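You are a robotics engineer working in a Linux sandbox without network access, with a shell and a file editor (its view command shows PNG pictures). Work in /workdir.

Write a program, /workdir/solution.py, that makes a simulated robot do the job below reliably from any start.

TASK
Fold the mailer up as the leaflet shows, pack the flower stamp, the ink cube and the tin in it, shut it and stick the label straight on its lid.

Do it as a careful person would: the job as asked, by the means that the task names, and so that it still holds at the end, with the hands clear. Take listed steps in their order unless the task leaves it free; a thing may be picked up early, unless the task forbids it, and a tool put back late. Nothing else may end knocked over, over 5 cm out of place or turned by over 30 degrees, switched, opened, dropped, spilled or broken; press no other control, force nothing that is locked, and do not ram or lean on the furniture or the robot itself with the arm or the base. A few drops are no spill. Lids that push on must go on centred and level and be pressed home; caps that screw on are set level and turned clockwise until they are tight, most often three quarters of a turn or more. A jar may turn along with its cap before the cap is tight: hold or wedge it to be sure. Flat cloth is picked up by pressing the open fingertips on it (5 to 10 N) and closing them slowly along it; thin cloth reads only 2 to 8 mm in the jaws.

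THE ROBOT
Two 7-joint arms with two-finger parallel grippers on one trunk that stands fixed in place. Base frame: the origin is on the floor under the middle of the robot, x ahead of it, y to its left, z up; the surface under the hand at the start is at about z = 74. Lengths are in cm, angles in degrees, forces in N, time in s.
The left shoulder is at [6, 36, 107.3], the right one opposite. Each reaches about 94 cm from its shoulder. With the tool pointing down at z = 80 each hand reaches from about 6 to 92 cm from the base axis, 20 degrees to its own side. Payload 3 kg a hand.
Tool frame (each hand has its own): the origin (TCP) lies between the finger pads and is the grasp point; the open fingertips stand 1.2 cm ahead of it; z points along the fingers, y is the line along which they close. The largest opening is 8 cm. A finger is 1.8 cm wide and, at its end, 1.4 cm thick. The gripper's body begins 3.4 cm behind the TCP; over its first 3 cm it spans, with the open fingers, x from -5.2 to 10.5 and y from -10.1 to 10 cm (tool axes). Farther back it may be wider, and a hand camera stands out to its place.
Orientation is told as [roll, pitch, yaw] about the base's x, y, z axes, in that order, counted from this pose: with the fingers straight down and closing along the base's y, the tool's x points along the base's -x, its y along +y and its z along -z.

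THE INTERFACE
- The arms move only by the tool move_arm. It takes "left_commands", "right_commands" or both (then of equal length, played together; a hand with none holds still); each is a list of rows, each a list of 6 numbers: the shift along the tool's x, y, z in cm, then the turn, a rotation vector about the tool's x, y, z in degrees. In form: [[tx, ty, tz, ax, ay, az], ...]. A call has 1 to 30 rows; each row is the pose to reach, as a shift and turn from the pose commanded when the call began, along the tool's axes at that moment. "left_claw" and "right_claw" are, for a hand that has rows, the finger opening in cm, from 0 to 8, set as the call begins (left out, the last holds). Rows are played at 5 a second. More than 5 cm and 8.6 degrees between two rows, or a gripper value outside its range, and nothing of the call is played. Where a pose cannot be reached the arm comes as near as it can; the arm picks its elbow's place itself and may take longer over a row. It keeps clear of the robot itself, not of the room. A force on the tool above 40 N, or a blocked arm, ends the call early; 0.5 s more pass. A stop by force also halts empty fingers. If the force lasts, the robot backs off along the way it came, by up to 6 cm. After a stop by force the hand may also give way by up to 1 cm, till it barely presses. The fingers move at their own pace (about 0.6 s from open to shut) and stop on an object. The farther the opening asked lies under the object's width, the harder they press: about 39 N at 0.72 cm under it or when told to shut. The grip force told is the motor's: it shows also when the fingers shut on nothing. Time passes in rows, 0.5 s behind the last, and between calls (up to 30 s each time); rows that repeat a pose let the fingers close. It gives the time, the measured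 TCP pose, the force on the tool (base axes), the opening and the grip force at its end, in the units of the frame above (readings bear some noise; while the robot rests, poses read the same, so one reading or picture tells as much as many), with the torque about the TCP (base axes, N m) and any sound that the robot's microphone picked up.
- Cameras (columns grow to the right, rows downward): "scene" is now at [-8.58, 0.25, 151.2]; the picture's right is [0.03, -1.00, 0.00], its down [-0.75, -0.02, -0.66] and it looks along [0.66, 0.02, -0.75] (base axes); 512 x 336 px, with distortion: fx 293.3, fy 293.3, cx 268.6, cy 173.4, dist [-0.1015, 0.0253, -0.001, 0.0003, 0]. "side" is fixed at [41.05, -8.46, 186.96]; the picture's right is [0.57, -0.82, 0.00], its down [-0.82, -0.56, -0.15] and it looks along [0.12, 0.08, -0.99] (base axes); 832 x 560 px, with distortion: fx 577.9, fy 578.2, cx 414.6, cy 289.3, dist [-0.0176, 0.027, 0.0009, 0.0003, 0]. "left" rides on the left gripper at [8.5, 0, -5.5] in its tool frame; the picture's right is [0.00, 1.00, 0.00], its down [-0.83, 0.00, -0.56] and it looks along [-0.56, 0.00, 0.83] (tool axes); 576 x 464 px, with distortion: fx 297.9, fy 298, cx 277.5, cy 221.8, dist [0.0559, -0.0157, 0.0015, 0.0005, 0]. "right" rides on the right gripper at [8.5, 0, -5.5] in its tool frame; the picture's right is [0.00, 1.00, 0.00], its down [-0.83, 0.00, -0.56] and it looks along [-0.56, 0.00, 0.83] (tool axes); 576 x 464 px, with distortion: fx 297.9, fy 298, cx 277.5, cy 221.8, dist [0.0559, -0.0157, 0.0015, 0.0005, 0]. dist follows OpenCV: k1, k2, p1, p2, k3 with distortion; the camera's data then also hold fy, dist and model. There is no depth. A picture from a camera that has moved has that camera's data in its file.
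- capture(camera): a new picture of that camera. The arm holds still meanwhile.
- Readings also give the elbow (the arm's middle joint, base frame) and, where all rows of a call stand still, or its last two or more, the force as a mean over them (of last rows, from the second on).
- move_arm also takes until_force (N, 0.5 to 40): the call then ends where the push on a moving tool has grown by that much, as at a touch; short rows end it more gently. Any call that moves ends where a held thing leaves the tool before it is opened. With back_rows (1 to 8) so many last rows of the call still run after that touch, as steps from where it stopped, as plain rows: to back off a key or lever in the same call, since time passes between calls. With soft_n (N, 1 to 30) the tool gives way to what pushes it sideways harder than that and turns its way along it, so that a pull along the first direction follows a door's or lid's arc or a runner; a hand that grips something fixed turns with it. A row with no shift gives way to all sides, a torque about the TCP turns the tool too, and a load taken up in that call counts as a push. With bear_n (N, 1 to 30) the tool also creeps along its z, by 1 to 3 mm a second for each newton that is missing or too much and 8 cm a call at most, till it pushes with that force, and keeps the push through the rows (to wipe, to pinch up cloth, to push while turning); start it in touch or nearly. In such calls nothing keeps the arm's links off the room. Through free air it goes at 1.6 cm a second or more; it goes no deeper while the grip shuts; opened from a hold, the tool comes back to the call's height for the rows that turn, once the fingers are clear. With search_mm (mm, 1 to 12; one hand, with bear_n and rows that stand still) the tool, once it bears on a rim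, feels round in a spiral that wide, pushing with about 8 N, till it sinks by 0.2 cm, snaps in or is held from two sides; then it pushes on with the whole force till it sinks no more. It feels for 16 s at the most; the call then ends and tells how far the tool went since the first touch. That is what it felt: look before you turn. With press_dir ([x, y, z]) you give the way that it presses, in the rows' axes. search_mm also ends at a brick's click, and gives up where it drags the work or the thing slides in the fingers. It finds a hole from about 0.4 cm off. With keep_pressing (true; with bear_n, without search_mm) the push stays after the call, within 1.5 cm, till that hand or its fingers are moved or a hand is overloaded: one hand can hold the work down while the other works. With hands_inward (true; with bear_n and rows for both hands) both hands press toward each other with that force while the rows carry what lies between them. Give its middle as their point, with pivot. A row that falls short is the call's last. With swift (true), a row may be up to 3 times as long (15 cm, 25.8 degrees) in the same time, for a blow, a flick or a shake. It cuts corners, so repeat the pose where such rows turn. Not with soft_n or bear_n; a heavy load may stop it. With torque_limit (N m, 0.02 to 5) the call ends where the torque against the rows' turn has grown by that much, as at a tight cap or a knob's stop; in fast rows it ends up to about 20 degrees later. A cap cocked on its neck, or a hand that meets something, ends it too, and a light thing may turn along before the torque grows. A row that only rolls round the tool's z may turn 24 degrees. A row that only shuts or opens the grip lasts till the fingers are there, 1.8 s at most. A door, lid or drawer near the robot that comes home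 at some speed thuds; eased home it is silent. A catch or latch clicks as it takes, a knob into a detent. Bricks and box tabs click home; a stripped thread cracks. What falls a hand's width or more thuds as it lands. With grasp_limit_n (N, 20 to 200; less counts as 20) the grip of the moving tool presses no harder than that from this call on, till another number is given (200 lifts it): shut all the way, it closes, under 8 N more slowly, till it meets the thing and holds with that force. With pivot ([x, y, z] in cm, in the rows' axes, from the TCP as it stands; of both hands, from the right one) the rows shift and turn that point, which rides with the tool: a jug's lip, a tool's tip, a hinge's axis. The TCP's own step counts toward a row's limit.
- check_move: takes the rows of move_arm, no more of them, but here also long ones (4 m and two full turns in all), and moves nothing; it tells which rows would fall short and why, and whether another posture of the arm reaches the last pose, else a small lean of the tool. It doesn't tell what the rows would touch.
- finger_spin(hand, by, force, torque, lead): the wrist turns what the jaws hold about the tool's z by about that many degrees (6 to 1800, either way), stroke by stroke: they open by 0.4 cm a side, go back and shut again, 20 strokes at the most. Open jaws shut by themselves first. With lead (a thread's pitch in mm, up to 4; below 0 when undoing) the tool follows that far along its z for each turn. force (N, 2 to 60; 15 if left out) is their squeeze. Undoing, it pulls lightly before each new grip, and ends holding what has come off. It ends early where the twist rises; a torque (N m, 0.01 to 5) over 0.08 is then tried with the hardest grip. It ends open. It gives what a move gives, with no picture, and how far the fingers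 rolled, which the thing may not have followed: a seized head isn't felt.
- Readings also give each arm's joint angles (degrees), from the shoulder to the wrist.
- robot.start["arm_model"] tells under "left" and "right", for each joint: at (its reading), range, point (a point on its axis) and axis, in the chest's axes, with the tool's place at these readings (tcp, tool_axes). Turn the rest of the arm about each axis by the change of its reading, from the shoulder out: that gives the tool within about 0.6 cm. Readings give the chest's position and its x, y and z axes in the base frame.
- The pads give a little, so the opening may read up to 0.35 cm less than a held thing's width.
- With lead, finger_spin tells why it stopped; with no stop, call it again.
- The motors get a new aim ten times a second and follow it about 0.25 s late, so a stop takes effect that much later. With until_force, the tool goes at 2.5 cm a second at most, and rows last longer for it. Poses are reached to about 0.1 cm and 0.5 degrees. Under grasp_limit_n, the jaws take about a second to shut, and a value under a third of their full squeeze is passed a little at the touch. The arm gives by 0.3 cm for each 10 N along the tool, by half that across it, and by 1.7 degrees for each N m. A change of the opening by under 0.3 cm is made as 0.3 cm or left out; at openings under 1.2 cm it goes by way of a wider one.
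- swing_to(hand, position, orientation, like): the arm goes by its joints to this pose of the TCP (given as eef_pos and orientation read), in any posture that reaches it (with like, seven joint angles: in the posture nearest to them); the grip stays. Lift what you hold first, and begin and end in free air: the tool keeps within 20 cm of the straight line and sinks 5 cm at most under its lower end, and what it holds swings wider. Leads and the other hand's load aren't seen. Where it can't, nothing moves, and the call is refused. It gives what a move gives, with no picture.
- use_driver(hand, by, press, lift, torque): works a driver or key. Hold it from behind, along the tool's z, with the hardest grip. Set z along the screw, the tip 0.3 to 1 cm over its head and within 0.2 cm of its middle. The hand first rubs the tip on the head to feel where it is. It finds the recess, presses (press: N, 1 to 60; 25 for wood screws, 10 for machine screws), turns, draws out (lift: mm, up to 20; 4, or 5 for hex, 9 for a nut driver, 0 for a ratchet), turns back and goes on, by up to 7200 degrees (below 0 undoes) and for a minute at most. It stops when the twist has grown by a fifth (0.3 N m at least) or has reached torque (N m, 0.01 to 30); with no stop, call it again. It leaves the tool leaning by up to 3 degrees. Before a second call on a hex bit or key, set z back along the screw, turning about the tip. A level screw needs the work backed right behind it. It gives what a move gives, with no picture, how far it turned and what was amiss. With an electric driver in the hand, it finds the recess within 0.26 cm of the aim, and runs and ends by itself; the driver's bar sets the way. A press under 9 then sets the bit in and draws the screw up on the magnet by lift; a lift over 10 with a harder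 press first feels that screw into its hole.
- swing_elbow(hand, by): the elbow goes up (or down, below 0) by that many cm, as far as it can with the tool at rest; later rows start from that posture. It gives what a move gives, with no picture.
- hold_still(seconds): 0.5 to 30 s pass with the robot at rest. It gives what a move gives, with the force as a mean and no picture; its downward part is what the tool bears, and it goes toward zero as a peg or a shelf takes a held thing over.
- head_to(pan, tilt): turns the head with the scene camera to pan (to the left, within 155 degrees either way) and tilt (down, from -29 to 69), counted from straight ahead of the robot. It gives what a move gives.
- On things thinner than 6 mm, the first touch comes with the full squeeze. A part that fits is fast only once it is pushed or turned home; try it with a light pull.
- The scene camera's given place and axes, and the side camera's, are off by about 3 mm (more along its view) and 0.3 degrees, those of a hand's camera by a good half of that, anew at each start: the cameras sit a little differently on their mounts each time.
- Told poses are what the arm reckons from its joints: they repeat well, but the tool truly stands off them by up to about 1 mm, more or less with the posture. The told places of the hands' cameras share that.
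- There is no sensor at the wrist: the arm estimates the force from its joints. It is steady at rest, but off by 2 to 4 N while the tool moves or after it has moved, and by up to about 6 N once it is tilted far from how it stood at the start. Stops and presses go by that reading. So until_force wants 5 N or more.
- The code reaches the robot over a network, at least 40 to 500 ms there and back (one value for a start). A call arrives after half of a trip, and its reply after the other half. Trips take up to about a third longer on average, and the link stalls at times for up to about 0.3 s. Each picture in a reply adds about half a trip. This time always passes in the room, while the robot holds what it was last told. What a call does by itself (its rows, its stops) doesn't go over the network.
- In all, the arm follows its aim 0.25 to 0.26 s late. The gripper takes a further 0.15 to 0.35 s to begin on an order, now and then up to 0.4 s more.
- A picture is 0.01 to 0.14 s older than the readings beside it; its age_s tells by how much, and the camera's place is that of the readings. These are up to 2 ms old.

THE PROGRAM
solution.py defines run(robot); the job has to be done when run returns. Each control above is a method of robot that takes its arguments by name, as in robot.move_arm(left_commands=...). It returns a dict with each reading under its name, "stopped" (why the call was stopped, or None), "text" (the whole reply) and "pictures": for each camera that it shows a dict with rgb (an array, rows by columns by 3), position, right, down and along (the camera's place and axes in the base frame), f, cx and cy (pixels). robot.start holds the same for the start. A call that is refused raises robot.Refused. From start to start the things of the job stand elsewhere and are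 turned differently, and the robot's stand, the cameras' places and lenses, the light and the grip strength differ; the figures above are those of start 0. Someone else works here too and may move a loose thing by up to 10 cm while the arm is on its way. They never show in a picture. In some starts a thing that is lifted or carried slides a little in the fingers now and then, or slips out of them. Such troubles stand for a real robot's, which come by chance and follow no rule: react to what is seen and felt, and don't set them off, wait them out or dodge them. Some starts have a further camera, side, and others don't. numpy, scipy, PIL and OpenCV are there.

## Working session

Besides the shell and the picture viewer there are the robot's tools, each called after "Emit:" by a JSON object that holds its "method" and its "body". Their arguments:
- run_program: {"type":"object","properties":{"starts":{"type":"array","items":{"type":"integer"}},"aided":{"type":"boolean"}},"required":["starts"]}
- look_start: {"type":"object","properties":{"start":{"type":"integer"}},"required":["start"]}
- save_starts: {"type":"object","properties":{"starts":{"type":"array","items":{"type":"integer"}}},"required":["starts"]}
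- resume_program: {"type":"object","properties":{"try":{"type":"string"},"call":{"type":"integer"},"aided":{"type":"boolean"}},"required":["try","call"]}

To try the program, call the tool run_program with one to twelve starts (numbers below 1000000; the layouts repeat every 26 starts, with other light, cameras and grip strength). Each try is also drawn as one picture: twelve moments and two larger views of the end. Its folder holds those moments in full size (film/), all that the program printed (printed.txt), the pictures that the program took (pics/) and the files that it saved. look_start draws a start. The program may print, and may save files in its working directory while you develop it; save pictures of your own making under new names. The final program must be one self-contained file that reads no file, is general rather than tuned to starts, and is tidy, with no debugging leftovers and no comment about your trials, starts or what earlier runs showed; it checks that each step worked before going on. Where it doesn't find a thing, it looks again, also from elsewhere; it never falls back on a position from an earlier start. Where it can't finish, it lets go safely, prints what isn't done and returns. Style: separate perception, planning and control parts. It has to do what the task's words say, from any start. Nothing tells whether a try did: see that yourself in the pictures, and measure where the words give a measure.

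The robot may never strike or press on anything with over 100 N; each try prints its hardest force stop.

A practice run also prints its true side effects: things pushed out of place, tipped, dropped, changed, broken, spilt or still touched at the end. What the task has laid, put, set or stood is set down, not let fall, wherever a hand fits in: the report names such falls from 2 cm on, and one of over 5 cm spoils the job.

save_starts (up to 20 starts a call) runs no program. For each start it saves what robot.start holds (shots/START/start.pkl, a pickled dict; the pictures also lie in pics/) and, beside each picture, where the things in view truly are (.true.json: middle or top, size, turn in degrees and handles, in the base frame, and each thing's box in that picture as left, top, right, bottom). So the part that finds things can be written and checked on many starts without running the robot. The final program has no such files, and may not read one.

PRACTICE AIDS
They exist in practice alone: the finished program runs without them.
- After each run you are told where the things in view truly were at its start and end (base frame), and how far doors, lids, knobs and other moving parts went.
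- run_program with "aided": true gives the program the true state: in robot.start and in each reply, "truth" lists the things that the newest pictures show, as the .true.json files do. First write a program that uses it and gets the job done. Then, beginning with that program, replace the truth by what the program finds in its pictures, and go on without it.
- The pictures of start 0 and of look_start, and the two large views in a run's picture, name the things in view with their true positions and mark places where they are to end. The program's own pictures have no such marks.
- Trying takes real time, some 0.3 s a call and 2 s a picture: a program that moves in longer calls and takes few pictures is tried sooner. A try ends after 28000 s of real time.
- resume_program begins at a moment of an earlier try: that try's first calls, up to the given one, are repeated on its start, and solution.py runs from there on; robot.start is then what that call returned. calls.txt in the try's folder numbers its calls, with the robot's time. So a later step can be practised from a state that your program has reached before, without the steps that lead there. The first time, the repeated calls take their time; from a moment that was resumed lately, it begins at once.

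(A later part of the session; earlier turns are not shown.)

```bash
cd /workdir && ./final; awk 'length>130' solution.py | head; python3 -m py_compile solution.py && echo compiled; wc -l solution.py; grep -n -i -E "DEV|truth|inject|debug|open\(|imwrite|pickle" solution.py | head -20; cp solution.py tmp/final_082.py; diff tmp/final_078.py solution.py | head -250
```

```text
compiled
2038 solution.py
231c231
< PINK, BLUE, GREY = vec(17, 30), vec(-35, 42), vec(-12, 23)      # hues against the table's wood
---
> PINK, BLUE, GREY, GOLD = vec(17, 30), vec(-35, 42), vec(-12, 23), vec(5, -60)       # hues against the table's wood
358,359c358,362
<         white = hue_near(tones, GREY, 15) & (bright > -45)
<         match = best_match(white, places, disc(1.7), disc(2.8), 3, [0])
---
>         gold = hue_near(tones, GOLD, 32) & (bright > -150)
>         white = hue_near(tones, GREY, 15) & (bright > -45) & (cv2.blur(np.float32(gold), (81, 81)) > 0.003)
>         match = max(best_match(white, places, disc(1.7), disc(2.8), 3, [0]),        # the label on its lid, or its bare underside
>                     best_match(gold & (cv2.blur(np.float32(white), (31, 31)) < 0.05), places, disc(2.2), disc(3), 3, [0]),
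>                     key=lambda match: match[0])
1401,1402c1404,1406
<     def lift_edge(self, hand, up, behind, over):
<         """Lifts a panel by the edge that the fingertip clings to, as a fingernail would, then folds it from behind."""
---
>     def lift_edge(self, hand, up, behind, over, sound=lambda: True):
>         """Lifts a panel by the edge that the fingertip clings to, as a fingernail would. Then, if it has risen
>         soundly, folds it from behind and returns True."""
1403a1408,1410
>         if not sound():
>             self.go(hand, *behind[:2], step=1.5)
>             return False
1405a1413
>         return True
1564a1573,1580
>     def flap_buckled(self, hand):
>         """Whether a side flap that is lifted by its edge has bent the wrong way. If so, it hardly presses on the finger."""
>         if np.linalg.norm(self.arms.force(hand)) > 5.5:
>             return False
>         buckled, *others = [{f'{hand} outer': outer, f'{hand} top': top, f'{hand} inner': inner}
>                             for outer, top, inner in ((60, -14, -50), (0, 6, 58), (0, 3, 28), (0, 0, 0))]
>         return likeliest(self.view('scene'), self.box, self.angles, [buckled, *others]) == buckled
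> 
1566c1582,1583
<         """Lifts a side flap's inner wall off the table and creases it. The feel of its edge tells the box's place best."""
---
>         """Lifts a side flap's inner wall off the table and creases it. Returns False if the flap has buckled instead.
>         The feel of its edge tells the box's place best."""
1576c1593
<         self.lift_edge(hand, *ways)
---
>         creased = self.lift_edge(hand, *ways, sound=lambda: not self.flap_buckled(hand))
1579c1596
<         self.go(hand, over.shifted(vec(s * 3, 0, 0.5)), over.shifted(vec(s * 5, 0, 4.5)), step=2.5)
---
>         self.go(hand, over.shifted(vec(s * 3 * creased, 0, 0.5)), over.shifted(vec(s * 5 * creased, 0, 4.5)), step=2.5)
1580a1598
>         return creased
1608,1609c1626,1628
<         self.from_aside(hand, righted(first.backed(5).shifted(6 * Z), 0.5), first.backed(5), claw=8)
<         self.pinch_inner_wall(hand, first)
---
>         beside, under = behind_side(hand, 21.2, 1.6, 8, 30), behind_side(hand, 19.4, 1.6, 8, 33)
>         self.from_aside(hand, righted(beside.backed(5).shifted(6 * Z), 0.5), beside.backed(5), claw=8)
>         self.pinch_inner_wall(hand, beside, under, first)
1620,1623c1639,1641
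<             if bend < -25:
<                 self.raise_buckled_side(hand)
<             else:
<                 self.lift_flap(hand, next(forces)) if bend < 40 else self.go_aside(hand, like=inner_grip(hand, 4, PINCH))
---
>             if bend >= 40:
>                 self.go_aside(hand, like=inner_grip(hand, 4, PINCH))
>             if bend >= 40 or (bend > -20 and self.lift_flap(hand, next(forces))):
1624a1643,1644
>             else:
>                 self.raise_buckled_side(hand)
1632c1652
<                 self.look(*[{outer: a, inner: b} for a, b in ((0, 5), (0, 66), (45, 55), (55, -58))])
---
>                 self.look(*[{outer: a, inner: b} for a, b in ((0, 5), (0, 66), (45, 55), (55, -58), (30, -32))])
1792c1812
<         wing = f'{hand} wing'
---
>         wing, least = f'{hand} wing', iter((90, 90, 70))        # short of square, a wing may come down on the side wall
1795,1796c1815,1816
<             self.look_round({wing: 85, 'lid': 0}, {wing: 25, 'lid': 0})
<             return self.angles[wing] > 70
---
>             self.look_round({wing: 98, 'lid': 0}, {wing: 65, 'lid': 0}, {wing: 25, 'lid': 0})
>             return self.angles[wing] > next(least)
1832a1853,1854
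>         if np.linalg.norm(self.arms.force('left')) > 20:
>             raise Trouble('something bars the lid')
```

Emit:
{"method": "run_program", "body": {"starts": [7801,7803,7804,7806,7809,7811,7812,7814,7817,7819,7822,7825]}}

```text
start 7801: the program ran to its end; ended at 1025 s after 400 calls; force stops 0; side effects: none; picture: runs/082_start7801/film.png
truly, at the start (base frame, cm): mailer middle [60.8, -3.3, 74.1], turned -19.0 degrees; flower stamp middle [55.2, 48.7, 75.8], turned 38.0 degrees; mailer inside top [60.9, -2.9, 74.2], turned -19.0 degrees; ink cube middle [59.9, 41.8, 75.8], turned 28.0 degrees; tin middle [64.6, 35.0, 75.7], turned 34.0 degrees; label middle [59.7, -28.0, 81.5], turned -90.0 degrees; mailer left front ear middle [47.6, -8.1, 74.1], turned to -0.0 degrees (shut 90.0, open 0.0); mailer left outer wall middle [49.7, 0.5, 74.1], turned to -0.0 degrees (shut 90.0, open 0.0); mailer left wall top middle [46.6, 1.5, 74.1], turned to 0.0 degrees (shut 90.0, open 0.0); mailer left inner wall middle [43.5, 2.6, 74.1], turned to 0.0 degrees (shut 90.0, open 0.0); mailer front wall middle [57.9, -11.7, 74.1], turned to 0.0 degrees (shut 90.0, open 0.0); mailer left back ear middle [53.3, 8.6, 74.1], turned to 0.0 degrees (shut 90.0, open 0.0); mailer back wall middle [63.7, 5.2, 74.1], turned to -0.0 degrees (shut 90.0, open 0.0); project board middle [59.9, 41.8, 74.4], turned 34.0 degrees; mailer right front ear middle [68.3, -15.1, 74.1], turned to -0.0 degrees (shut 90.0, open 0.0); mailer right outer wall middle [71.9, -7.0, 74.1], turned to -0.0 degrees (shut 90.0, open 0.0)
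truly, at the end (base frame, cm): mailer middle [47.3, 11.3, 74.1], turned -89.0 degrees; flower stamp middle [44.6, 9.2, 75.1], turned 91.0 degrees; mailer inside top [47.7, 11.3, 74.2], turned -89.0 degrees; ink cube middle [44.5, 14.7, 75.1], turned 90.0 degrees; tin middle [49.0, 12.3, 75.0], turned 76.0 degrees; label middle [47.4, 9.4, 80.2], turned -88.0 degrees; mailer lid middle [47.3, 11.3, 80.1], turned to 91.5 degrees (shut 90.0, open 0.0); mailer right wall top middle [47.4, 2.9, 80.3], turned to 89.0 degrees (shut 90.0, open 0.0); mailer right lid wing middle [47.4, 3.9, 77.8], turned to 99.0 degrees (shut 90.0, open 0.0); mailer left wall top middle [47.2, 19.7, 80.3], turned to 84.0 degrees (shut 90.0, open 0.0); mailer back wall middle [53.1, 11.4, 77.2], turned to 90.6 degrees (shut 90.0, open 0.0); mailer right inner wall middle [47.4, 3.2, 77.3], turned to 90.4 degrees (shut 90.0, open 0.0); mailer right outer wall middle [47.4, 2.7, 77.2], turned to 89.6 degrees (shut 90.0, open 0.0); mailer right back ear middle [50.7, 3.0, 77.0], turned to 89.5 degrees (shut 90.0, open 0.0); mailer tuck flap middle [41.6, 11.2, 77.1], turned to 88.1 degrees (shut 90.0, open 0.0); mailer front wall middle [41.4, 11.2, 77.2], turned to 89.6 degrees (shut 90.0, open 0.0)
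truly, parts that move: mailer left front ear turns from 90 (shut) to 0 (open) degrees: -0 at the start, -10.8 to 154.6 on the way, 89.5 at the end; mailer left outer wall turns from 90 (shut) to 0 (open) degrees: -0 at the start, -0.6 to 90.5 on the way, 89.6 at the end; mailer left wall top turns from 90 (shut) to 0 (open) degrees: 0 at the start, -3.4 to 89.3 on the way, 84 at the end; mailer left inner wall turns from 90 (shut) to 0 (open) degrees: 0 at the start, 0 to 141.2 on the way, 95.2 at the end; mailer front wall turns from 90 (shut) to 0 (open) degrees: 0 at the start, 0 to 146.1 on the way, 89.6 at the end; mailer left back ear turns from 90 (shut) to 0 (open) degrees: 0 at the start, -14.4 to 148.3 on the way, 89.5 at the end; mailer back wall turns from 90 (shut) to 0 (open) degrees: -0 at the start, -0 to 147.5 on the way, 90.6 at the end; mailer right front ear turns from 90 (shut) to 0 (open) degrees: -0 at the start, -10.8 to 164.7 on the way, 89.5 at the end
The mailer is folded, packed, shut and labelled.

start 7803: the program ran to its end; ended at 863 s after 406 calls; force stops 0; side effects: none; picture: runs/082_start7803/film.png
truly, at the start (base frame, cm): mailer middle [59.7, -8.3, 74.1], turned -177.0 degrees; flower stamp middle [48.1, 26.5, 75.8], turned 51.0 degrees; mailer inside top [59.7, -8.7, 74.2], turned -177.0 degrees; ink cube middle [54.2, 20.8, 75.8], turned 41.0 degrees; tin middle [60.3, 15.2, 75.7], turned 47.0 degrees; label middle [59.7, -48.0, 81.5], turned -90.0 degrees; project board middle [54.2, 20.8, 74.4], turned 47.0 degrees; mailer right back ear middle [49.2, -17.6, 74.1], turned to 0.0 degrees (shut 90.0, open 0.0); mailer right lid wing middle [50.4, -26.7, 74.1], turned to 0.0 degrees (shut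 90.0, open 0.0); mailer back wall middle [60.1, -17.2, 74.1], turned to -0.0 degrees (shut 90.0, open 0.0); mailer right outer wall middle [48.0, -8.8, 74.1], turned to -0.0 degrees (shut 90.0, open 0.0); mailer right wall top middle [44.7, -9.0, 74.1], turned to 0.0 degrees (shut 90.0, open 0.0); mailer lid middle [60.5, -26.0, 74.1], turned to 0.0 degrees (shut 90.0, open 0.0); mailer right inner wall middle [41.4, -9.1, 74.1], turned to 0.0 degrees (shut 90.0, open 0.0); mailer right front ear middle [48.4, 0.0, 74.1], turned to -0.0 degrees (shut 90.0, open 0.0); mailer tuck flap middle [60.9, -34.6, 74.1], turned to -0.0 degrees (shut 90.0, open 0.0)
truly, at the end (base frame, cm): mailer middle [46.6, -1.9, 74.1], turned -91.0 degrees; flower stamp middle [44.0, -4.2, 75.1], turned 88.0 degrees; mailer inside top [47.0, -1.9, 74.2], turned -91.0 degrees; ink cube middle [44.2, 1.1, 75.1], turned 89.0 degrees; tin middle [48.4, -1.3, 75.0], turned 86.0 degrees; label middle [47.3, -3.8, 80.2], turned -90.0 degrees; mailer lid middle [46.6, -1.9, 80.1], turned to 91.5 degrees (shut 90.0, open 0.0); mailer right wall top middle [46.4, -10.3, 80.3], turned to 85.2 degrees (shut 90.0, open 0.0); mailer right lid wing middle [46.4, -9.3, 77.8], turned to 97.1 degrees (shut 90.0, open 0.0); mailer back wall middle [52.4, -2.0, 77.2], turned to 90.6 degrees (shut 90.0, open 0.0); mailer left wall top middle [46.7, 6.5, 80.3], turned to 86.4 degrees (shut 90.0, open 0.0); mailer right inner wall middle [46.5, -10.0, 77.3], turned to 94.1 degrees (shut 90.0, open 0.0); mailer right outer wall middle [46.4, -10.5, 77.2], turned to 89.6 degrees (shut 90.0, open 0.0); mailer right back ear middle [49.7, -10.3, 77.0], turned to 89.5 degrees (shut 90.0, open 0.0); mailer tuck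 flap middle [40.9, -1.8, 77.1], turned to 88.1 degrees (shut 90.0, open 0.0); mailer front wall middle [40.7, -1.8, 77.2], turned to 89.6 degrees (shut 90.0, open 0.0)
truly, parts that move: mailer right back ear turns from 90 (shut) to 0 (open) degrees: 0 at the start, -13.2 to 156.1 on the way, 89.5 at the end; mailer right lid wing turns from 90 (shut) to 0 (open) degrees: 0 at the start, -0.3 to 167.2 on the way, 97.1 at the end; mailer back wall turns from 90 (shut) to 0 (open) degrees: -0 at the start, -0 to 146.9 on the way, 90.6 at the end; mailer right outer wall turns from 90 (shut) to 0 (open) degrees: -0 at the start, -3 to 90.4 on the way, 89.6 at the end; mailer right wall top turns from 90 (shut) to 0 (open) degrees: 0 at the start, -3.6 to 88.7 on the way, 85.2 at the end; mailer lid turns from 90 (shut) to 0 (open) degrees: 0 at the start, -5.6 to 91.5 on the way, 91.5 at the end; mailer right inner wall turns from 90 (shut) to 0 (open) degrees: 0 at the start, 0 to 142.8 on the way, 94.1 at the end; mailer right front ear turns from 90 (shut) to 0 (open) degrees: -0 at the start, -13.1 to 158 on the way, 89.5 at the end
The mailer is folded, packed, shut and labelled.

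start 7804: the program ran to its end; ended at 923 s after 407 calls; force stops 0; side effects: none; picture: runs/082_start7804/film.png
truly, at the start (base frame, cm): mailer middle [54.6, -9.7, 74.1], turned -95.0 degrees; flower stamp middle [54.9, 19.7, 75.8], turned 156.0 degrees; mailer inside top [55.0, -9.8, 74.2], turned -95.0 degrees; ink cube middle [58.8, 27.0, 75.8], turned 146.0 degrees; tin middle [62.7, 34.3, 75.7], turned 152.0 degrees; label middle [62.4, -38.6, 81.5], turned -98.0 degrees; mailer right back ear middle [62.4, -21.4, 74.1], turned to 0.0 degrees (shut 90.0, open 0.0); mailer right lid wing middle [71.6, -21.3, 74.1], turned to 0.0 degrees (shut 90.0, open 0.0); mailer back wall middle [63.5, -10.5, 74.1], turned to -0.0 degrees (shut 90.0, open 0.0); mailer lid middle [72.3, -11.3, 74.1], turned to -0.0 degrees (shut 90.0, open 0.0); mailer right outer wall middle [53.6, -21.4, 74.1], turned to -0.0 degrees (shut 90.0, open 0.0); label feeder middle [66.6, -39.2, 77.7], turned -98.0 degrees; mailer right wall top middle [53.3, -24.7, 74.1], turned to 0.0 degrees (shut 90.0, open 0.0); mailer tuck flap middle [80.8, -12.0, 74.1], turned to -0.0 degrees (shut 90.0, open 0.0); mailer right inner wall middle [53.0, -28.0, 74.1], turned to 0.0 degrees (shut 90.0, open 0.0); project board middle [58.8, 27.0, 74.4], turned 152.0 degrees
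truly, at the end (base frame, cm): mailer middle [46.4, 0.6, 74.1], turned -91.0 degrees; flower stamp middle [43.6, -1.6, 75.1], turned -90.0 degrees; mailer inside top [46.8, 0.6, 74.2], turned -91.0 degrees; ink cube middle [43.9, 3.8, 75.1], turned 179.0 degrees; tin middle [48.0, 1.3, 75.0], turned -168.0 degrees; label middle [46.4, -1.6, 80.2], turned -90.0 degrees; mailer lid middle [46.4, 0.6, 80.1], turned to 91.5 degrees (shut 90.0, open 0.0); mailer right wall top middle [46.3, -7.8, 80.3], turned to 84.6 degrees (shut 90.0, open 0.0); mailer right lid wing middle [46.3, -6.8, 77.8], turned to 98.6 degrees (shut 90.0, open 0.0); mailer back wall middle [52.2, 0.5, 77.2], turned to 90.6 degrees (shut 90.0, open 0.0); mailer left wall top middle [46.5, 9.0, 80.3], turned to 85.3 degrees (shut 90.0, open 0.0); mailer right inner wall middle [46.3, -7.5, 77.3], turned to 94.7 degrees (shut 90.0, open 0.0); mailer right outer wall middle [46.3, -8.0, 77.2], turned to 89.6 degrees (shut 90.0, open 0.0); mailer right back ear middle [49.5, -7.8, 77.0], turned to 89.5 degrees (shut 90.0, open 0.0); mailer tuck flap middle [40.7, 0.7, 77.1], turned to 88.1 degrees (shut 90.0, open 0.0); mailer front wall middle [40.5, 0.7, 77.2], turned to 89.5 degrees (shut 90.0, open 0.0)
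truly, parts that move: mailer right back ear turns from 90 (shut) to 0 (open) degrees: 0 at the start, -12.6 to 156.6 on the way, 89.5 at the end; mailer right lid wing turns from 90 (shut) to 0 (open) degrees: 0 at the start, -1.3 to 169 on the way, 98.6 at the end; mailer back wall turns from 90 (shut) to 0 (open) degrees: -0 at the start, -0 to 146.6 on the way, 90.6 at the end; mailer lid turns from 90 (shut) to 0 (open) degrees: -0 at the start, -4.7 to 91.5 on the way, 91.5 at the end; mailer right outer wall turns from 90 (shut) to 0 (open) degrees: -0 at the start, -1.1 to 90.5 on the way, 89.6 at the end; mailer right wall top turns from 90 (shut) to 0 (open) degrees: 0 at the start, -3.5 to 88.7 on the way, 84.6 at the end; mailer tuck flap turns from 90 (shut) to 0 (open) degrees: -0 at the start, -0 to 113.7 on the way, 88.1 at the end; mailer right inner wall turns from 90 (shut) to 0 (open) degrees: 0 at the start, 0 to 142.9 on the way, 94.7 at the end
The mailer is folded, packed, shut and labelled.

start 7806: the program ran to its end; ended at 915 s after 409 calls; force stops 1, the hardest at 40 N; side effects: none; picture: runs/082_start7806/film.png
truly, at the start (base frame, cm): mailer middle [49.6, 0.4, 74.1], turned -91.0 degrees; flower stamp middle [62.3, 33.1, 75.8], turned -138.0 degrees; mailer inside top [50.0, 0.3, 74.2], turned -91.0 degrees; ink cube middle [57.2, 39.7, 75.8], turned -148.0 degrees; tin middle [52.1, 46.2, 75.7], turned -142.0 degrees; label middle [63.3, -27.2, 81.5], turned -63.0 degrees; mailer back wall middle [58.6, 0.2, 74.1], turned to -0.0 degrees (shut 90.0, open 0.0); mailer right outer wall middle [49.4, -11.3, 74.1], turned to -0.0 degrees (shut 90.0, open 0.0); mailer right back ear middle [58.3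, -10.7, 74.1], turned to 0.0 degrees (shut 90.0, open 0.0); mailer front wall middle [40.7, 0.5, 74.1], turned to 0.0 degrees (shut 90.0, open 0.0); mailer right wall top middle [49.4, -14.7, 74.1], turned to 0.0 degrees (shut 90.0, open 0.0); mailer right front ear middle [40.7, -10.4, 74.1], turned to -0.0 degrees (shut 90.0, open 0.0); mailer right inner wall middle [49.3, -18.0, 74.1], turned to 0.0 degrees (shut 90.0, open 0.0); mailer left outer wall middle [49.8, 12.1, 74.1], turned to -0.0 degrees (shut 90.0, open 0.0); project board middle [57.2, 39.7, 74.4], turned -142.0 degrees; mailer left back ear middle [58.6, 11.1, 74.1], turned to 0.0 degrees (shut 90.0, open 0.0)
truly, at the end (base frame, cm): mailer middle [46.7, 11.1, 74.1], turned -90.0 degrees; flower stamp middle [44.4, 9.0, 75.1], turned -90.0 degrees; mailer inside top [47.1, 11.1, 74.2], turned -90.0 degrees; ink cube middle [44.5, 14.4, 75.1], turned -91.0 degrees; tin middle [48.8, 11.9, 75.0], turned -102.0 degrees; label middle [46.9, 9.0, 80.2], turned -90.0 degrees; mailer lid middle [46.8, 11.1, 80.1], turned to 91.5 degrees (shut 90.0, open 0.0); mailer right wall top middle [46.7, 2.7, 80.3], turned to 86.5 degrees (shut 90.0, open 0.0); mailer right lid wing middle [46.7, 3.7, 77.8], turned to 98.8 degrees (shut 90.0, open 0.0); mailer back wall middle [52.5, 11.1, 77.2], turned to 90.6 degrees (shut 90.0, open 0.0); mailer left wall top middle [46.7, 19.5, 80.3], turned to 86.9 degrees (shut 90.0, open 0.0); mailer right inner wall middle [46.7, 3.0, 77.3], turned to 92.8 degrees (shut 90.0, open 0.0); mailer right outer wall middle [46.7, 2.5, 77.2], turned to 89.6 degrees (shut 90.0, open 0.0); mailer tuck flap middle [41.1, 11.1, 77.1], turned to 88.1 degrees (shut 90.0, open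 0.0); mailer front wall middle [40.8, 11.1, 77.2], turned to 89.5 degrees (shut 90.0, open 0.0); mailer left lid wing middle [46.7, 18.5, 77.8], turned to 99.8 degrees (shut 90.0, open 0.0)
truly, parts that move: mailer back wall turns from 90 (shut) to 0 (open) degrees: -0 at the start, -0 to 145.8 on the way, 90.6 at the end; mailer right outer wall turns from 90 (shut) to 0 (open) degrees: -0 at the start, -4 to 90.5 on the way, 89.6 at the end; mailer right back ear turns from 90 (shut) to 0 (open) degrees: 0 at the start, -10.8 to 157.9 on the way, 89.5 at the end; mailer front wall turns from 90 (shut) to 0 (open) degrees: 0 at the start, 0 to 145.1 on the way, 89.5 at the end; mailer right wall top turns from 90 (shut) to 0 (open) degrees: 0 at the start, -3.3 to 89.7 on the way, 86.5 at the end; mailer right front ear turns from 90 (shut) to 0 (open) degrees: -0 at the start, -8.6 to 159.4 on the way, 89.5 at the end; mailer right inner wall turns from 90 (shut) to 0 (open) degrees: 0 at the start, -0.2 to 141.6 on the way, 92.8 at the end; mailer left outer wall turns from 90 (shut) to 0 (open) degrees: -0 at the start, -1 to 90.4 on the way, 89.6 at the end
The mailer is folded, packed, shut and labelled.

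start 7809: the program ran to its end; ended at 953 s after 418 calls; force stops 2, the hardest at 40 N; side effects: none; picture: runs/082_start7809/film.png
truly, at the start (base frame, cm): mailer middle [43.2, 7.6, 74.1], turned -64.0 degrees; flower stamp middle [51.9, 34.4, 75.9], turned -73.0 degrees; mailer inside top [43.6, 7.8, 74.2], turned -64.0 degrees; ink cube middle [43.8, 32.5, 75.9], turned -83.0 degrees; tin middle [35.7, 30.6, 75.9], turned -77.0 degrees; label middle [52.8, -28.7, 81.5], turned -84.0 degrees; mailer right back ear middle [55.9, 1.6, 74.1], turned to -0.0 degrees (shut 90.0, open 0.0); mailer right wall top middle [49.8, -5.9, 74.1], turned to 0.0 degrees (shut 90.0, open 0.0); mailer right outer wall middle [48.4, -2.9, 74.1], turned to -0.0 degrees (shut 90.0, open 0.0); mailer right inner wall middle [51.3, -8.9, 74.1], turned to 0.0 degrees (shut 90.0, open 0.0); mailer right lid wing middle [63.8, 6.4, 74.1], turned to 0.0 degrees (shut 90.0, open 0.0); mailer back wall middle [51.3, 11.5, 74.1], turned to 0.0 degrees (shut 90.0, open 0.0); mailer right front ear middle [40.1, -6.1, 74.1], turned to -0.0 degrees (shut 90.0, open 0.0); project board middle [43.8, 32.5, 74.6], turned -77.0 degrees; mailer lid middle [59.2, 15.4, 74.1], turned to 0.0 degrees (shut 90.0, open 0.0); label feeder middle [57.0, -28.2, 77.7], turned -84.0 degrees
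truly, at the end (base frame, cm): mailer middle [46.8, 11.1, 74.1], turned -87.0 degrees; flower stamp middle [44.2, 8.7, 75.1], turned -85.0 degrees; mailer inside top [47.2, 11.1, 74.2], turned -87.0 degrees; ink cube middle [44.0, 14.2, 75.1], turned -87.0 degrees; tin middle [48.4, 12.1, 75.0], turned 107.0 degrees; label middle [47.0, 9.0, 80.2], turned -87.0 degrees; mailer lid middle [46.9, 11.1, 80.1], turned to 91.5 degrees (shut 90.0, open 0.0); mailer right wall top middle [47.4, 2.7, 80.3], turned to 89.4 degrees (shut 90.0, open 0.0); mailer right lid wing middle [47.3, 3.7, 77.8], turned to 98.2 degrees (shut 90.0, open 0.0); mailer back wall middle [52.7, 11.5, 77.2], turned to 90.6 degrees (shut 90.0, open 0.0); mailer left wall top middle [46.3, 19.5, 80.3], turned to 85.5 degrees (shut 90.0, open 0.0); mailer right inner wall middle [47.3, 3.0, 77.3], turned to 89.9 degrees (shut 90.0, open 0.0); mailer right outer wall middle [47.4, 2.5, 77.2], turned to 89.6 degrees (shut 90.0, open 0.0); mailer tuck flap middle [41.2, 10.8, 77.1], turned to 88.1 degrees (shut 90.0, open 0.0); mailer front wall middle [41.0, 10.7, 77.2], turned to 89.6 degrees (shut 90.0, open 0.0); mailer right front ear middle [44.1, 2.6, 77.1], turned to 89.5 degrees (shut 90.0, open 0.0)
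truly, parts that move: mailer right back ear turns from 90 (shut) to 0 (open) degrees: -0 at the start, -13.3 to 156.8 on the way, 89.5 at the end; mailer right wall top turns from 90 (shut) to 0 (open) degrees: 0 at the start, -3.4 to 91 on the way, 89.4 at the end; mailer right outer wall turns from 90 (shut) to 0 (open) degrees: -0 at the start, -2.8 to 90.6 on the way, 89.6 at the end; mailer right inner wall turns from 90 (shut) to 0 (open) degrees: 0 at the start, 0 to 143 on the way, 89.9 at the end; mailer right lid wing turns from 90 (shut) to 0 (open) degrees: 0 at the start, 0 to 168.9 on the way, 98.2 at the end; mailer back wall turns from 90 (shut) to 0 (open) degrees: 0 at the start, 0 to 147 on the way, 90.6 at the end; mailer right front ear turns from 90 (shut) to 0 (open) degrees: -0 at the start, -12.6 to 158.9 on the way, 89.5 at the end; mailer lid turns from 90 (shut) to 0 (open) degrees: 0 at the start, -5.6 to 91.5 on the way, 91.5 at the end
The mailer is folded, packed, shut and labelled.

start 7811: the program ran to its end; ended at 1081 s after 416 calls; force stops 2, the hardest at 40 N; side effects: none; picture: runs/082_start7811/film.png
truly, at the start (base frame, cm): mailer middle [43.7, -7.0, 74.1], turned -127.0 degrees; flower stamp middle [53.0, 17.3, 75.9], turned 110.0 degrees; mailer inside top [44.0, -7.2, 74.2], turned -127.0 degrees; ink cube middle [61.0, 19.5, 75.9], turned 100.0 degrees; tin middle [69.0, 21.8, 75.8], turned 106.0 degrees; label middle [53.5, -49.6, 81.5], turned -68.0 degrees; project board middle [61.0, 19.5, 74.6], turned 106.0 degrees; mailer lid middle [57.9, -17.7, 74.1], turned to 0.1 degrees (shut 90.0, open 0.0); mailer right lid wing middle [51.9, -25.8, 74.1], turned to -0.0 degrees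 (shut 90.0, open 0.0); mailer tuck flap middle [64.7, -22.8, 74.1], turned to 0.0 degrees (shut 90.0, open 0.0); mailer back wall middle [50.8, -12.4, 74.1], turned to -0.1 degrees (shut 90.0, open 0.0); mailer right back ear middle [44.1, -21.0, 74.1], turned to -0.0 degrees (shut 90.0, open 0.0); mailer left lid wing middle [64.1, -9.7, 74.1], turned to -0.0 degrees (shut 90.0, open 0.0); mailer left inner wall middle [54.7, 7.7, 74.1], turned to -0.0 degrees (shut 90.0, open 0.0); mailer left back ear middle [57.3, -3.5, 74.1], turned to -0.0 degrees (shut 90.0, open 0.0); mailer left wall top middle [52.7, 5.0, 74.1], turned to -0.1 degrees (shut 90.0, open 0.0)
truly, at the end (base frame, cm): mailer middle [46.9, -0.5, 74.1], turned -79.0 degrees; flower stamp middle [45.2, -3.8, 75.1], turned 105.0 degrees; mailer inside top [47.3, -0.4, 74.2], turned -79.0 degrees; ink cube middle [43.1, 0.8, 75.1], turned -169.0 degrees; tin middle [48.2, 0.1, 75.0], turned 160.0 degrees; label middle [53.5, -49.6, 81.5], turned -68.0 degrees; mailer left lid wing middle [47.9, 9.9, 85.5], turned to 10.1 degrees (shut 90.0, open 0.0); mailer tuck flap middle [46.8, -0.5, 93.3], turned to 0.0 degrees (shut 90.0, open 0.0); mailer right lid wing middle [49.5, -7.7, 84.7], turned to 96.0 degrees (shut 90.0, open 0.0); mailer right wall top middle [48.5, -8.7, 80.3], turned to 83.3 degrees (shut 90.0, open 0.0); mailer lid middle [50.2, 0.1, 85.5], turned to 23.1 degrees (shut 90.0, open 0.0); mailer left wall top middle [45.3, 7.7, 80.3], turned to 95.3 degrees (shut 90.0, open 0.0); mailer right outer wall middle [48.5, -9.0, 77.2], turned to 89.6 degrees (shut 90.0, open 0.0); mailer right inner wall middle [48.4, -8.5, 77.3], turned to 96.0 degrees (shut 90.0, open 0.0); mailer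 right back ear middle [51.6, -8.1, 77.0], turned to 89.8 degrees (shut 90.0, open 0.0); mailer right front ear middle [45.3, -9.4, 77.1], turned to 89.7 degrees (shut 90.0, open 0.0)
truly, parts that move: mailer lid turns from 90 (shut) to 0 (open) degrees: 0.1 at the start, -6.9 to 40 on the way, 23.1 at the end; mailer right lid wing turns from 90 (shut) to 0 (open) degrees: -0 at the start, -1.3 to 163.9 on the way, 96 at the end; mailer tuck flap turns from 90 (shut) to 0 (open) degrees: 0 at the start, 0 to 0.1 on the way, 0 at the end; mailer back wall turns from 90 (shut) to 0 (open) degrees: -0.1 at the start, -0.1 to 145.5 on the way, 90.9 at the end; mailer right back ear turns from 90 (shut) to 0 (open) degrees: -0 at the start, -10.2 to 159.7 on the way, 89.8 at the end; mailer left lid wing turns from 90 (shut) to 0 (open) degrees: -0 at the start, -0 to 21.8 on the way, 10.1 at the end; mailer left inner wall turns from 90 (shut) to 0 (open) degrees: -0 at the start, -0.1 to 136.8 on the way, 83.8 at the end; mailer left back ear turns from 90 (shut) to 0 (open) degrees: -0 at the start, -10.3 to 152.9 on the way, 89.5 at the end
Stopped: the lid's left wing is not folded in. Not done: shut it, stick the label on.

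start 7812: the program ran to its end; ended at 1058 s after 437 calls; force stops 1, the hardest at 42 N; side effects: none; picture: runs/082_start7812/film.png
truly, at the start (base frame, cm): mailer middle [49.5, 3.6, 74.1], turned 138.0 degrees; flower stamp middle [53.2, 31.6, 75.8], turned 64.0 degrees; mailer inside top [49.2, 3.4, 74.2], turned 138.0 degrees; ink cube middle [60.3, 27.4, 75.8], turned 54.0 degrees; tin middle [67.5, 23.2, 75.7], turned 60.0 degrees; label middle [53.0, -34.9, 81.5], turned -59.0 degrees; project board middle [60.3, 27.4, 74.4], turned 60.0 degrees; mailer right front ear middle [47.2, 17.5, 74.1], turned to -0.0 degrees (shut 90.0, open 0.0); mailer front wall middle [55.4, 10.3, 74.1], turned to 0.0 degrees (shut 90.0, open 0.0); mailer left lid wing middle [45.1, -16.5, 74.1], turned to 0.0 degrees (shut 90.0, open 0.0); mailer left back ear middle [51.8, -10.2, 74.1], turned to 0.0 degrees (shut 90.0, open 0.0); label feeder middle [56.7, -32.7, 77.7], turned -59.0 degrees; mailer left wall top middle [60.7, -6.3, 74.1], turned to 0.0 degrees (shut 90.0, open 0.0); mailer left inner wall middle [63.2, -8.5, 74.1], turned to 0.0 degrees (shut 90.0, open 0.0); mailer left outer wall middle [58.2, -4.1, 74.1], turned to -0.0 degrees (shut 90.0, open 0.0); mailer lid middle [37.7, -9.7, 74.1], turned to 0.0 degrees (shut 90.0, open 0.0)
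truly, at the end (base frame, cm): mailer middle [54.1, 5.8, 74.1], turned -122.0 degrees; flower stamp middle [50.7, 5.0, 75.1], turned 58.0 degrees; mailer inside top [54.4, 5.6, 74.2], turned -122.0 degrees; ink cube middle [53.6, 9.2, 75.1], turned 58.0 degrees; tin middle [56.1, 5.1, 75.0], turned 67.0 degrees; label middle [53.3, 4.0, 80.2], turned -122.0 degrees; mailer lid middle [54.1, 5.7, 80.1], turned to 91.5 degrees (shut 90.0, open 0.0); mailer right wall top middle [49.6, -1.3, 80.3], turned to 84.6 degrees (shut 90.0, open 0.0); mailer right lid wing middle [49.9, -0.7, 77.8], turned to 91.1 degrees (shut 90.0, open 0.0); mailer back wall middle [59.0, 2.7, 77.2], turned to 90.6 degrees (shut 90.0, open 0.0); mailer left wall top middle [58.5, 12.9, 80.3], turned to 94.9 degrees (shut 90.0, open 0.0); mailer right inner wall middle [49.7, -1.1, 77.3], turned to 94.7 degrees (shut 90.0, open 0.0); mailer right outer wall middle [49.5, -1.5, 77.2], turned to 89.6 degrees (shut 90.0, open 0.0); mailer right back ear middle [52.3, -3.0, 77.0], turned to 89.5 degrees (shut 90.0, open 0.0); mailer tuck flap middle [49.3, 8.8, 77.1], turned to 88.1 degrees (shut 90.0, open 0.0); mailer front wall middle [49.1, 8.9, 77.2], turned to 89.7 degrees (shut 90.0, open 0.0)
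truly, parts that move: mailer right front ear turns from 90 (shut) to 0 (open) degrees: -0 at the start, -12.4 to 160.7 on the way, 89.5 at the end; mailer front wall turns from 90 (shut) to 0 (open) degrees: 0 at the start, 0 to 146.9 on the way, 89.7 at the end; mailer left lid wing turns from 90 (shut) to 0 (open) degrees: 0 at the start, -19.2 to 165.7 on the way, 97.2 at the end; mailer left back ear turns from 90 (shut) to 0 (open) degrees: 0 at the start, -7.5 to 152.6 on the way, 89.5 at the end; mailer left wall top turns from 90 (shut) to 0 (open) degrees: 0 at the start, -3.3 to 95.5 on the way, 94.9 at the end; mailer left inner wall turns from 90 (shut) to 0 (open) degrees: 0 at the start, -0.1 to 135.7 on the way, 84.3 at the end; mailer left outer wall turns from 90 (shut) to 0 (open) degrees: -0 at the start, -1.4 to 90.5 on the way, 89.6 at the end; mailer lid turns from 90 (shut) to 0 (open) degrees: 0 at the start, -5.7 to 91.5 on the way, 91.5 at the end
The mailer is folded, packed, shut and labelled.

start 7814: the program ran to its end; ended at 946 s after 417 calls; force stops 0; side effects: none; picture: runs/082_start7814/film.png
truly, at the start (base frame, cm): mailer middle [44.8, -5.2, 74.1], turned -59.0 degrees; flower stamp middle [39.2, 26.6, 75.8], turned 114.0 degrees; mailer inside top [45.1, -5.0, 74.2], turned -59.0 degrees; ink cube middle [47.0, 29.4, 75.8], turned 104.0 degrees; tin middle [54.8, 32.3, 75.7], turned 110.0 degrees; label middle [51.3, -36.6, 81.5], turned -110.0 degrees; project board middle [47.0, 29.4, 74.4], turned 110.0 degrees; mailer right inner wall middle [54.2, -20.9, 74.1], turned to 0.0 degrees (shut 90.0, open 0.0); mailer right wall top middle [52.5, -18.1, 74.1], turned to 0.0 degrees (shut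 90.0, open 0.0); mailer right outer wall middle [50.8, -15.3, 74.1], turned to -0.0 degrees (shut 90.0, open 0.0); label feeder middle [55.4, -38.1, 77.7], turned -110.0 degrees; mailer right back ear middle [58.0, -10.1, 74.1], turned to 0.0 degrees (shut 90.0, open 0.0); mailer right front ear middle [42.9, -19.1, 74.1], turned to -0.0 degrees (shut 90.0, open 0.0); mailer left lid wing middle [54.9, 12.7, 74.1], turned to 0.0 degrees (shut 90.0, open 0.0); mailer right lid wing middle [65.4, -4.6, 74.1], turned to 0.0 degrees (shut 90.0, open 0.0); mailer back wall middle [52.5, -0.6, 74.1], turned to -0.0 degrees (shut 90.0, open 0.0)
truly, at the end (base frame, cm): mailer middle [45.6, 4.7, 74.1], turned -89.0 degrees; flower stamp middle [43.6, 2.6, 75.1], turned 94.0 degrees; mailer inside top [46.0, 4.7, 74.2], turned -89.0 degrees; ink cube middle [43.6, 8.0, 75.1], turned -180.0 degrees; tin middle [47.8, 5.5, 75.0], turned 150.0 degrees; label middle [45.7, 3.1, 80.2], turned -89.0 degrees; mailer lid middle [45.6, 4.7, 80.1], turned to 91.5 degrees (shut 90.0, open 0.0); mailer right wall top middle [45.7, -3.7, 80.3], turned to 85.0 degrees (shut 90.0, open 0.0); mailer right lid wing middle [45.6, -2.7, 77.8], turned to 99.4 degrees (shut 90.0, open 0.0); mailer left wall top middle [45.5, 13.1, 80.3], turned to 88.1 degrees (shut 90.0, open 0.0); mailer back wall middle [51.4, 4.8, 77.2], turned to 90.6 degrees (shut 90.0, open 0.0); mailer right inner wall middle [45.7, -3.4, 77.3], turned to 94.3 degrees (shut 90.0, open 0.0); mailer right outer wall middle [45.7, -3.9, 77.2], turned to 89.6 degrees (shut 90.0, open 0.0); mailer right back ear middle [48.9, -3.6, 77.0], turned to 89.5 degrees (shut 90.0, open 0.0); mailer tuck flap middle [39.9, 4.7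, 77.1], turned to 88.1 degrees (shut 90.0, open 0.0); mailer front wall middle [39.7, 4.7, 77.2], turned to 89.6 degrees (shut 90.0, open 0.0)
truly, parts that move: mailer right inner wall turns from 90 (shut) to 0 (open) degrees: 0 at the start, -55 to 141.7 on the way, 94.3 at the end; mailer right wall top turns from 90 (shut) to 0 (open) degrees: 0 at the start, -13.6 to 88.9 on the way, 85 at the end; mailer right outer wall turns from 90 (shut) to 0 (open) degrees: -0 at the start, -2.8 to 90.6 on the way, 89.6 at the end; mailer right back ear turns from 90 (shut) to 0 (open) degrees: 0 at the start, -13 to 154.8 on the way, 89.5 at the end; mailer right front ear turns from 90 (shut) to 0 (open) degrees: -0 at the start, -6.8 to 161.8 on the way, 89.5 at the end; mailer left lid wing turns from 90 (shut) to 0 (open) degrees: 0 at the start, 0 to 168.3 on the way, 98.4 at the end; mailer right lid wing turns from 90 (shut) to 0 (open) degrees: 0 at the start, 0 to 169.1 on the way, 99.4 at the end; mailer back wall turns from 90 (shut) to 0 (open) degrees: -0 at the start, -0 to 146.8 on the way, 90.6 at the end
The mailer is folded, packed, shut and labelled.

start 7817: the program ran to its end; ended at 984 s after 419 calls; force stops 0; side effects: none; picture: runs/082_start7817/film.png
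truly, at the start (base frame, cm): mailer middle [56.3, 11.9, 74.1], turned -147.0 degrees; flower stamp middle [60.3, 36.4, 75.8], turned 136.0 degrees; mailer inside top [56.5, 11.6, 74.2], turned -147.0 degrees; ink cube middle [66.4, 42.0, 75.8], turned 126.0 degrees; tin middle [72.6, 47.6, 75.7], turned 132.0 degrees; label middle [65.2, -26.1, 81.5], turned -105.0 degrees; mailer right lid wing middle [57.7, -8.6, 74.1], turned to 0.0 degrees (shut 90.0, open 0.0); mailer tuck flap middle [70.7, -10.1, 74.1], turned to -0.0 degrees (shut 90.0, open 0.0); mailer lid middle [66.1, -3.0, 74.1], turned to 0.0 degrees (shut 90.0, open 0.0); label feeder middle [69.3, -27.2, 77.7], turned -105.0 degrees; mailer right back ear middle [52.0, -1.5, 74.1], turned to 0.0 degrees (shut 90.0, open 0.0); mailer back wall middle [61.2, 4.4, 74.1], turned to -0.0 degrees (shut 90.0, open 0.0); mailer left lid wing middle [74.6, 2.4, 74.1], turned to 0.0 degrees (shut 90.0, open 0.0); mailer left back ear middle [70.3, 10.6, 74.1], turned to 0.0 degrees (shut 90.0, open 0.0); project board middle [66.4, 42.0, 74.4], turned 132.0 degrees; mailer right outer wall middle [46.5, 5.5, 74.1], turned to -0.0 degrees (shut 90.0, open 0.0)
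truly, at the end (base frame, cm): mailer middle [47.6, 0.4, 74.1], turned -87.0 degrees; flower stamp middle [45.2, -1.9, 75.1], turned 95.0 degrees; mailer inside top [48.0, 0.4, 74.2], turned -87.0 degrees; tin middle [49.3, 1.3, 75.0], turned 176.0 degrees; label middle [48.2, -1.5, 80.2], turned -87.0 degrees; mailer lid middle [47.7, 0.4, 80.1], turned to 91.5 degrees (shut 90.0, open 0.0); mailer right wall top middle [48.1, -8.0, 80.3], turned to 87.8 degrees (shut 90.0, open 0.0); mailer right lid wing middle [48.0, -7.0, 77.8], turned to 98.3 degrees (shut 90.0, open 0.0); mailer back wall middle [53.4, 0.7, 77.2], turned to 90.6 degrees (shut 90.0, open 0.0); mailer left wall top middle [47.2, 8.8, 80.3], turned to 86.8 degrees (shut 90.0, open 0.0); mailer right inner wall middle [48.1, -7.7, 77.3], turned to 91.5 degrees (shut 90.0, open 0.0); mailer right outer wall middle [48.1, -8.2, 77.2], turned to 89.6 degrees (shut 90.0, open 0.0); mailer right back ear middle [51.3, -7.8, 77.0], turned to 89.5 degrees (shut 90.0, open 0.0); mailer tuck flap middle [42.0, 0.1, 77.1], turned to 88.1 degrees (shut 90.0, open 0.0); mailer front wall middle [41.8, 0.1, 77.2], turned to 89.5 degrees (shut 90.0, open 0.0); mailer right front ear middle [44.8, -8.1, 77.1], turned to 89.5 degrees (shut 90.0, open 0.0)
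truly, parts that move: mailer right lid wing turns from 90 (shut) to 0 (open) degrees: 0 at the start, -0.4 to 168.3 on the way, 98.3 at the end; mailer tuck flap turns from 90 (shut) to 0 (open) degrees: -0 at the start, -0 to 113.2 on the way, 88.1 at the end; mailer lid turns from 90 (shut) to 0 (open) degrees: 0 at the start, -6.1 to 91.5 on the way, 91.5 at the end; mailer right back ear turns from 90 (shut) to 0 (open) degrees: 0 at the start, -14.8 to 156.6 on the way, 89.5 at the end; mailer back wall turns from 90 (shut) to 0 (open) degrees: -0 at the start, -0 to 147.7 on the way, 90.6 at the end; mailer left lid wing turns from 90 (shut) to 0 (open) degrees: 0 at the start, 0 to 169.4 on the way, 99.9 at the end; mailer left back ear turns from 90 (shut) to 0 (open) degrees: 0 at the start, -14.8 to 150.5 on the way, 89.5 at the end; mailer right outer wall turns from 90 (shut) to 0 (open) degrees: -0 at the start, -3 to 90.5 on the way, 89.6 at the end
The mailer is folded, packed, shut and labelled.

start 7819: the program ran to its end; ended at 929 s after 423 calls; force stops 0; side effects: none; picture: runs/082_start7819/film.png
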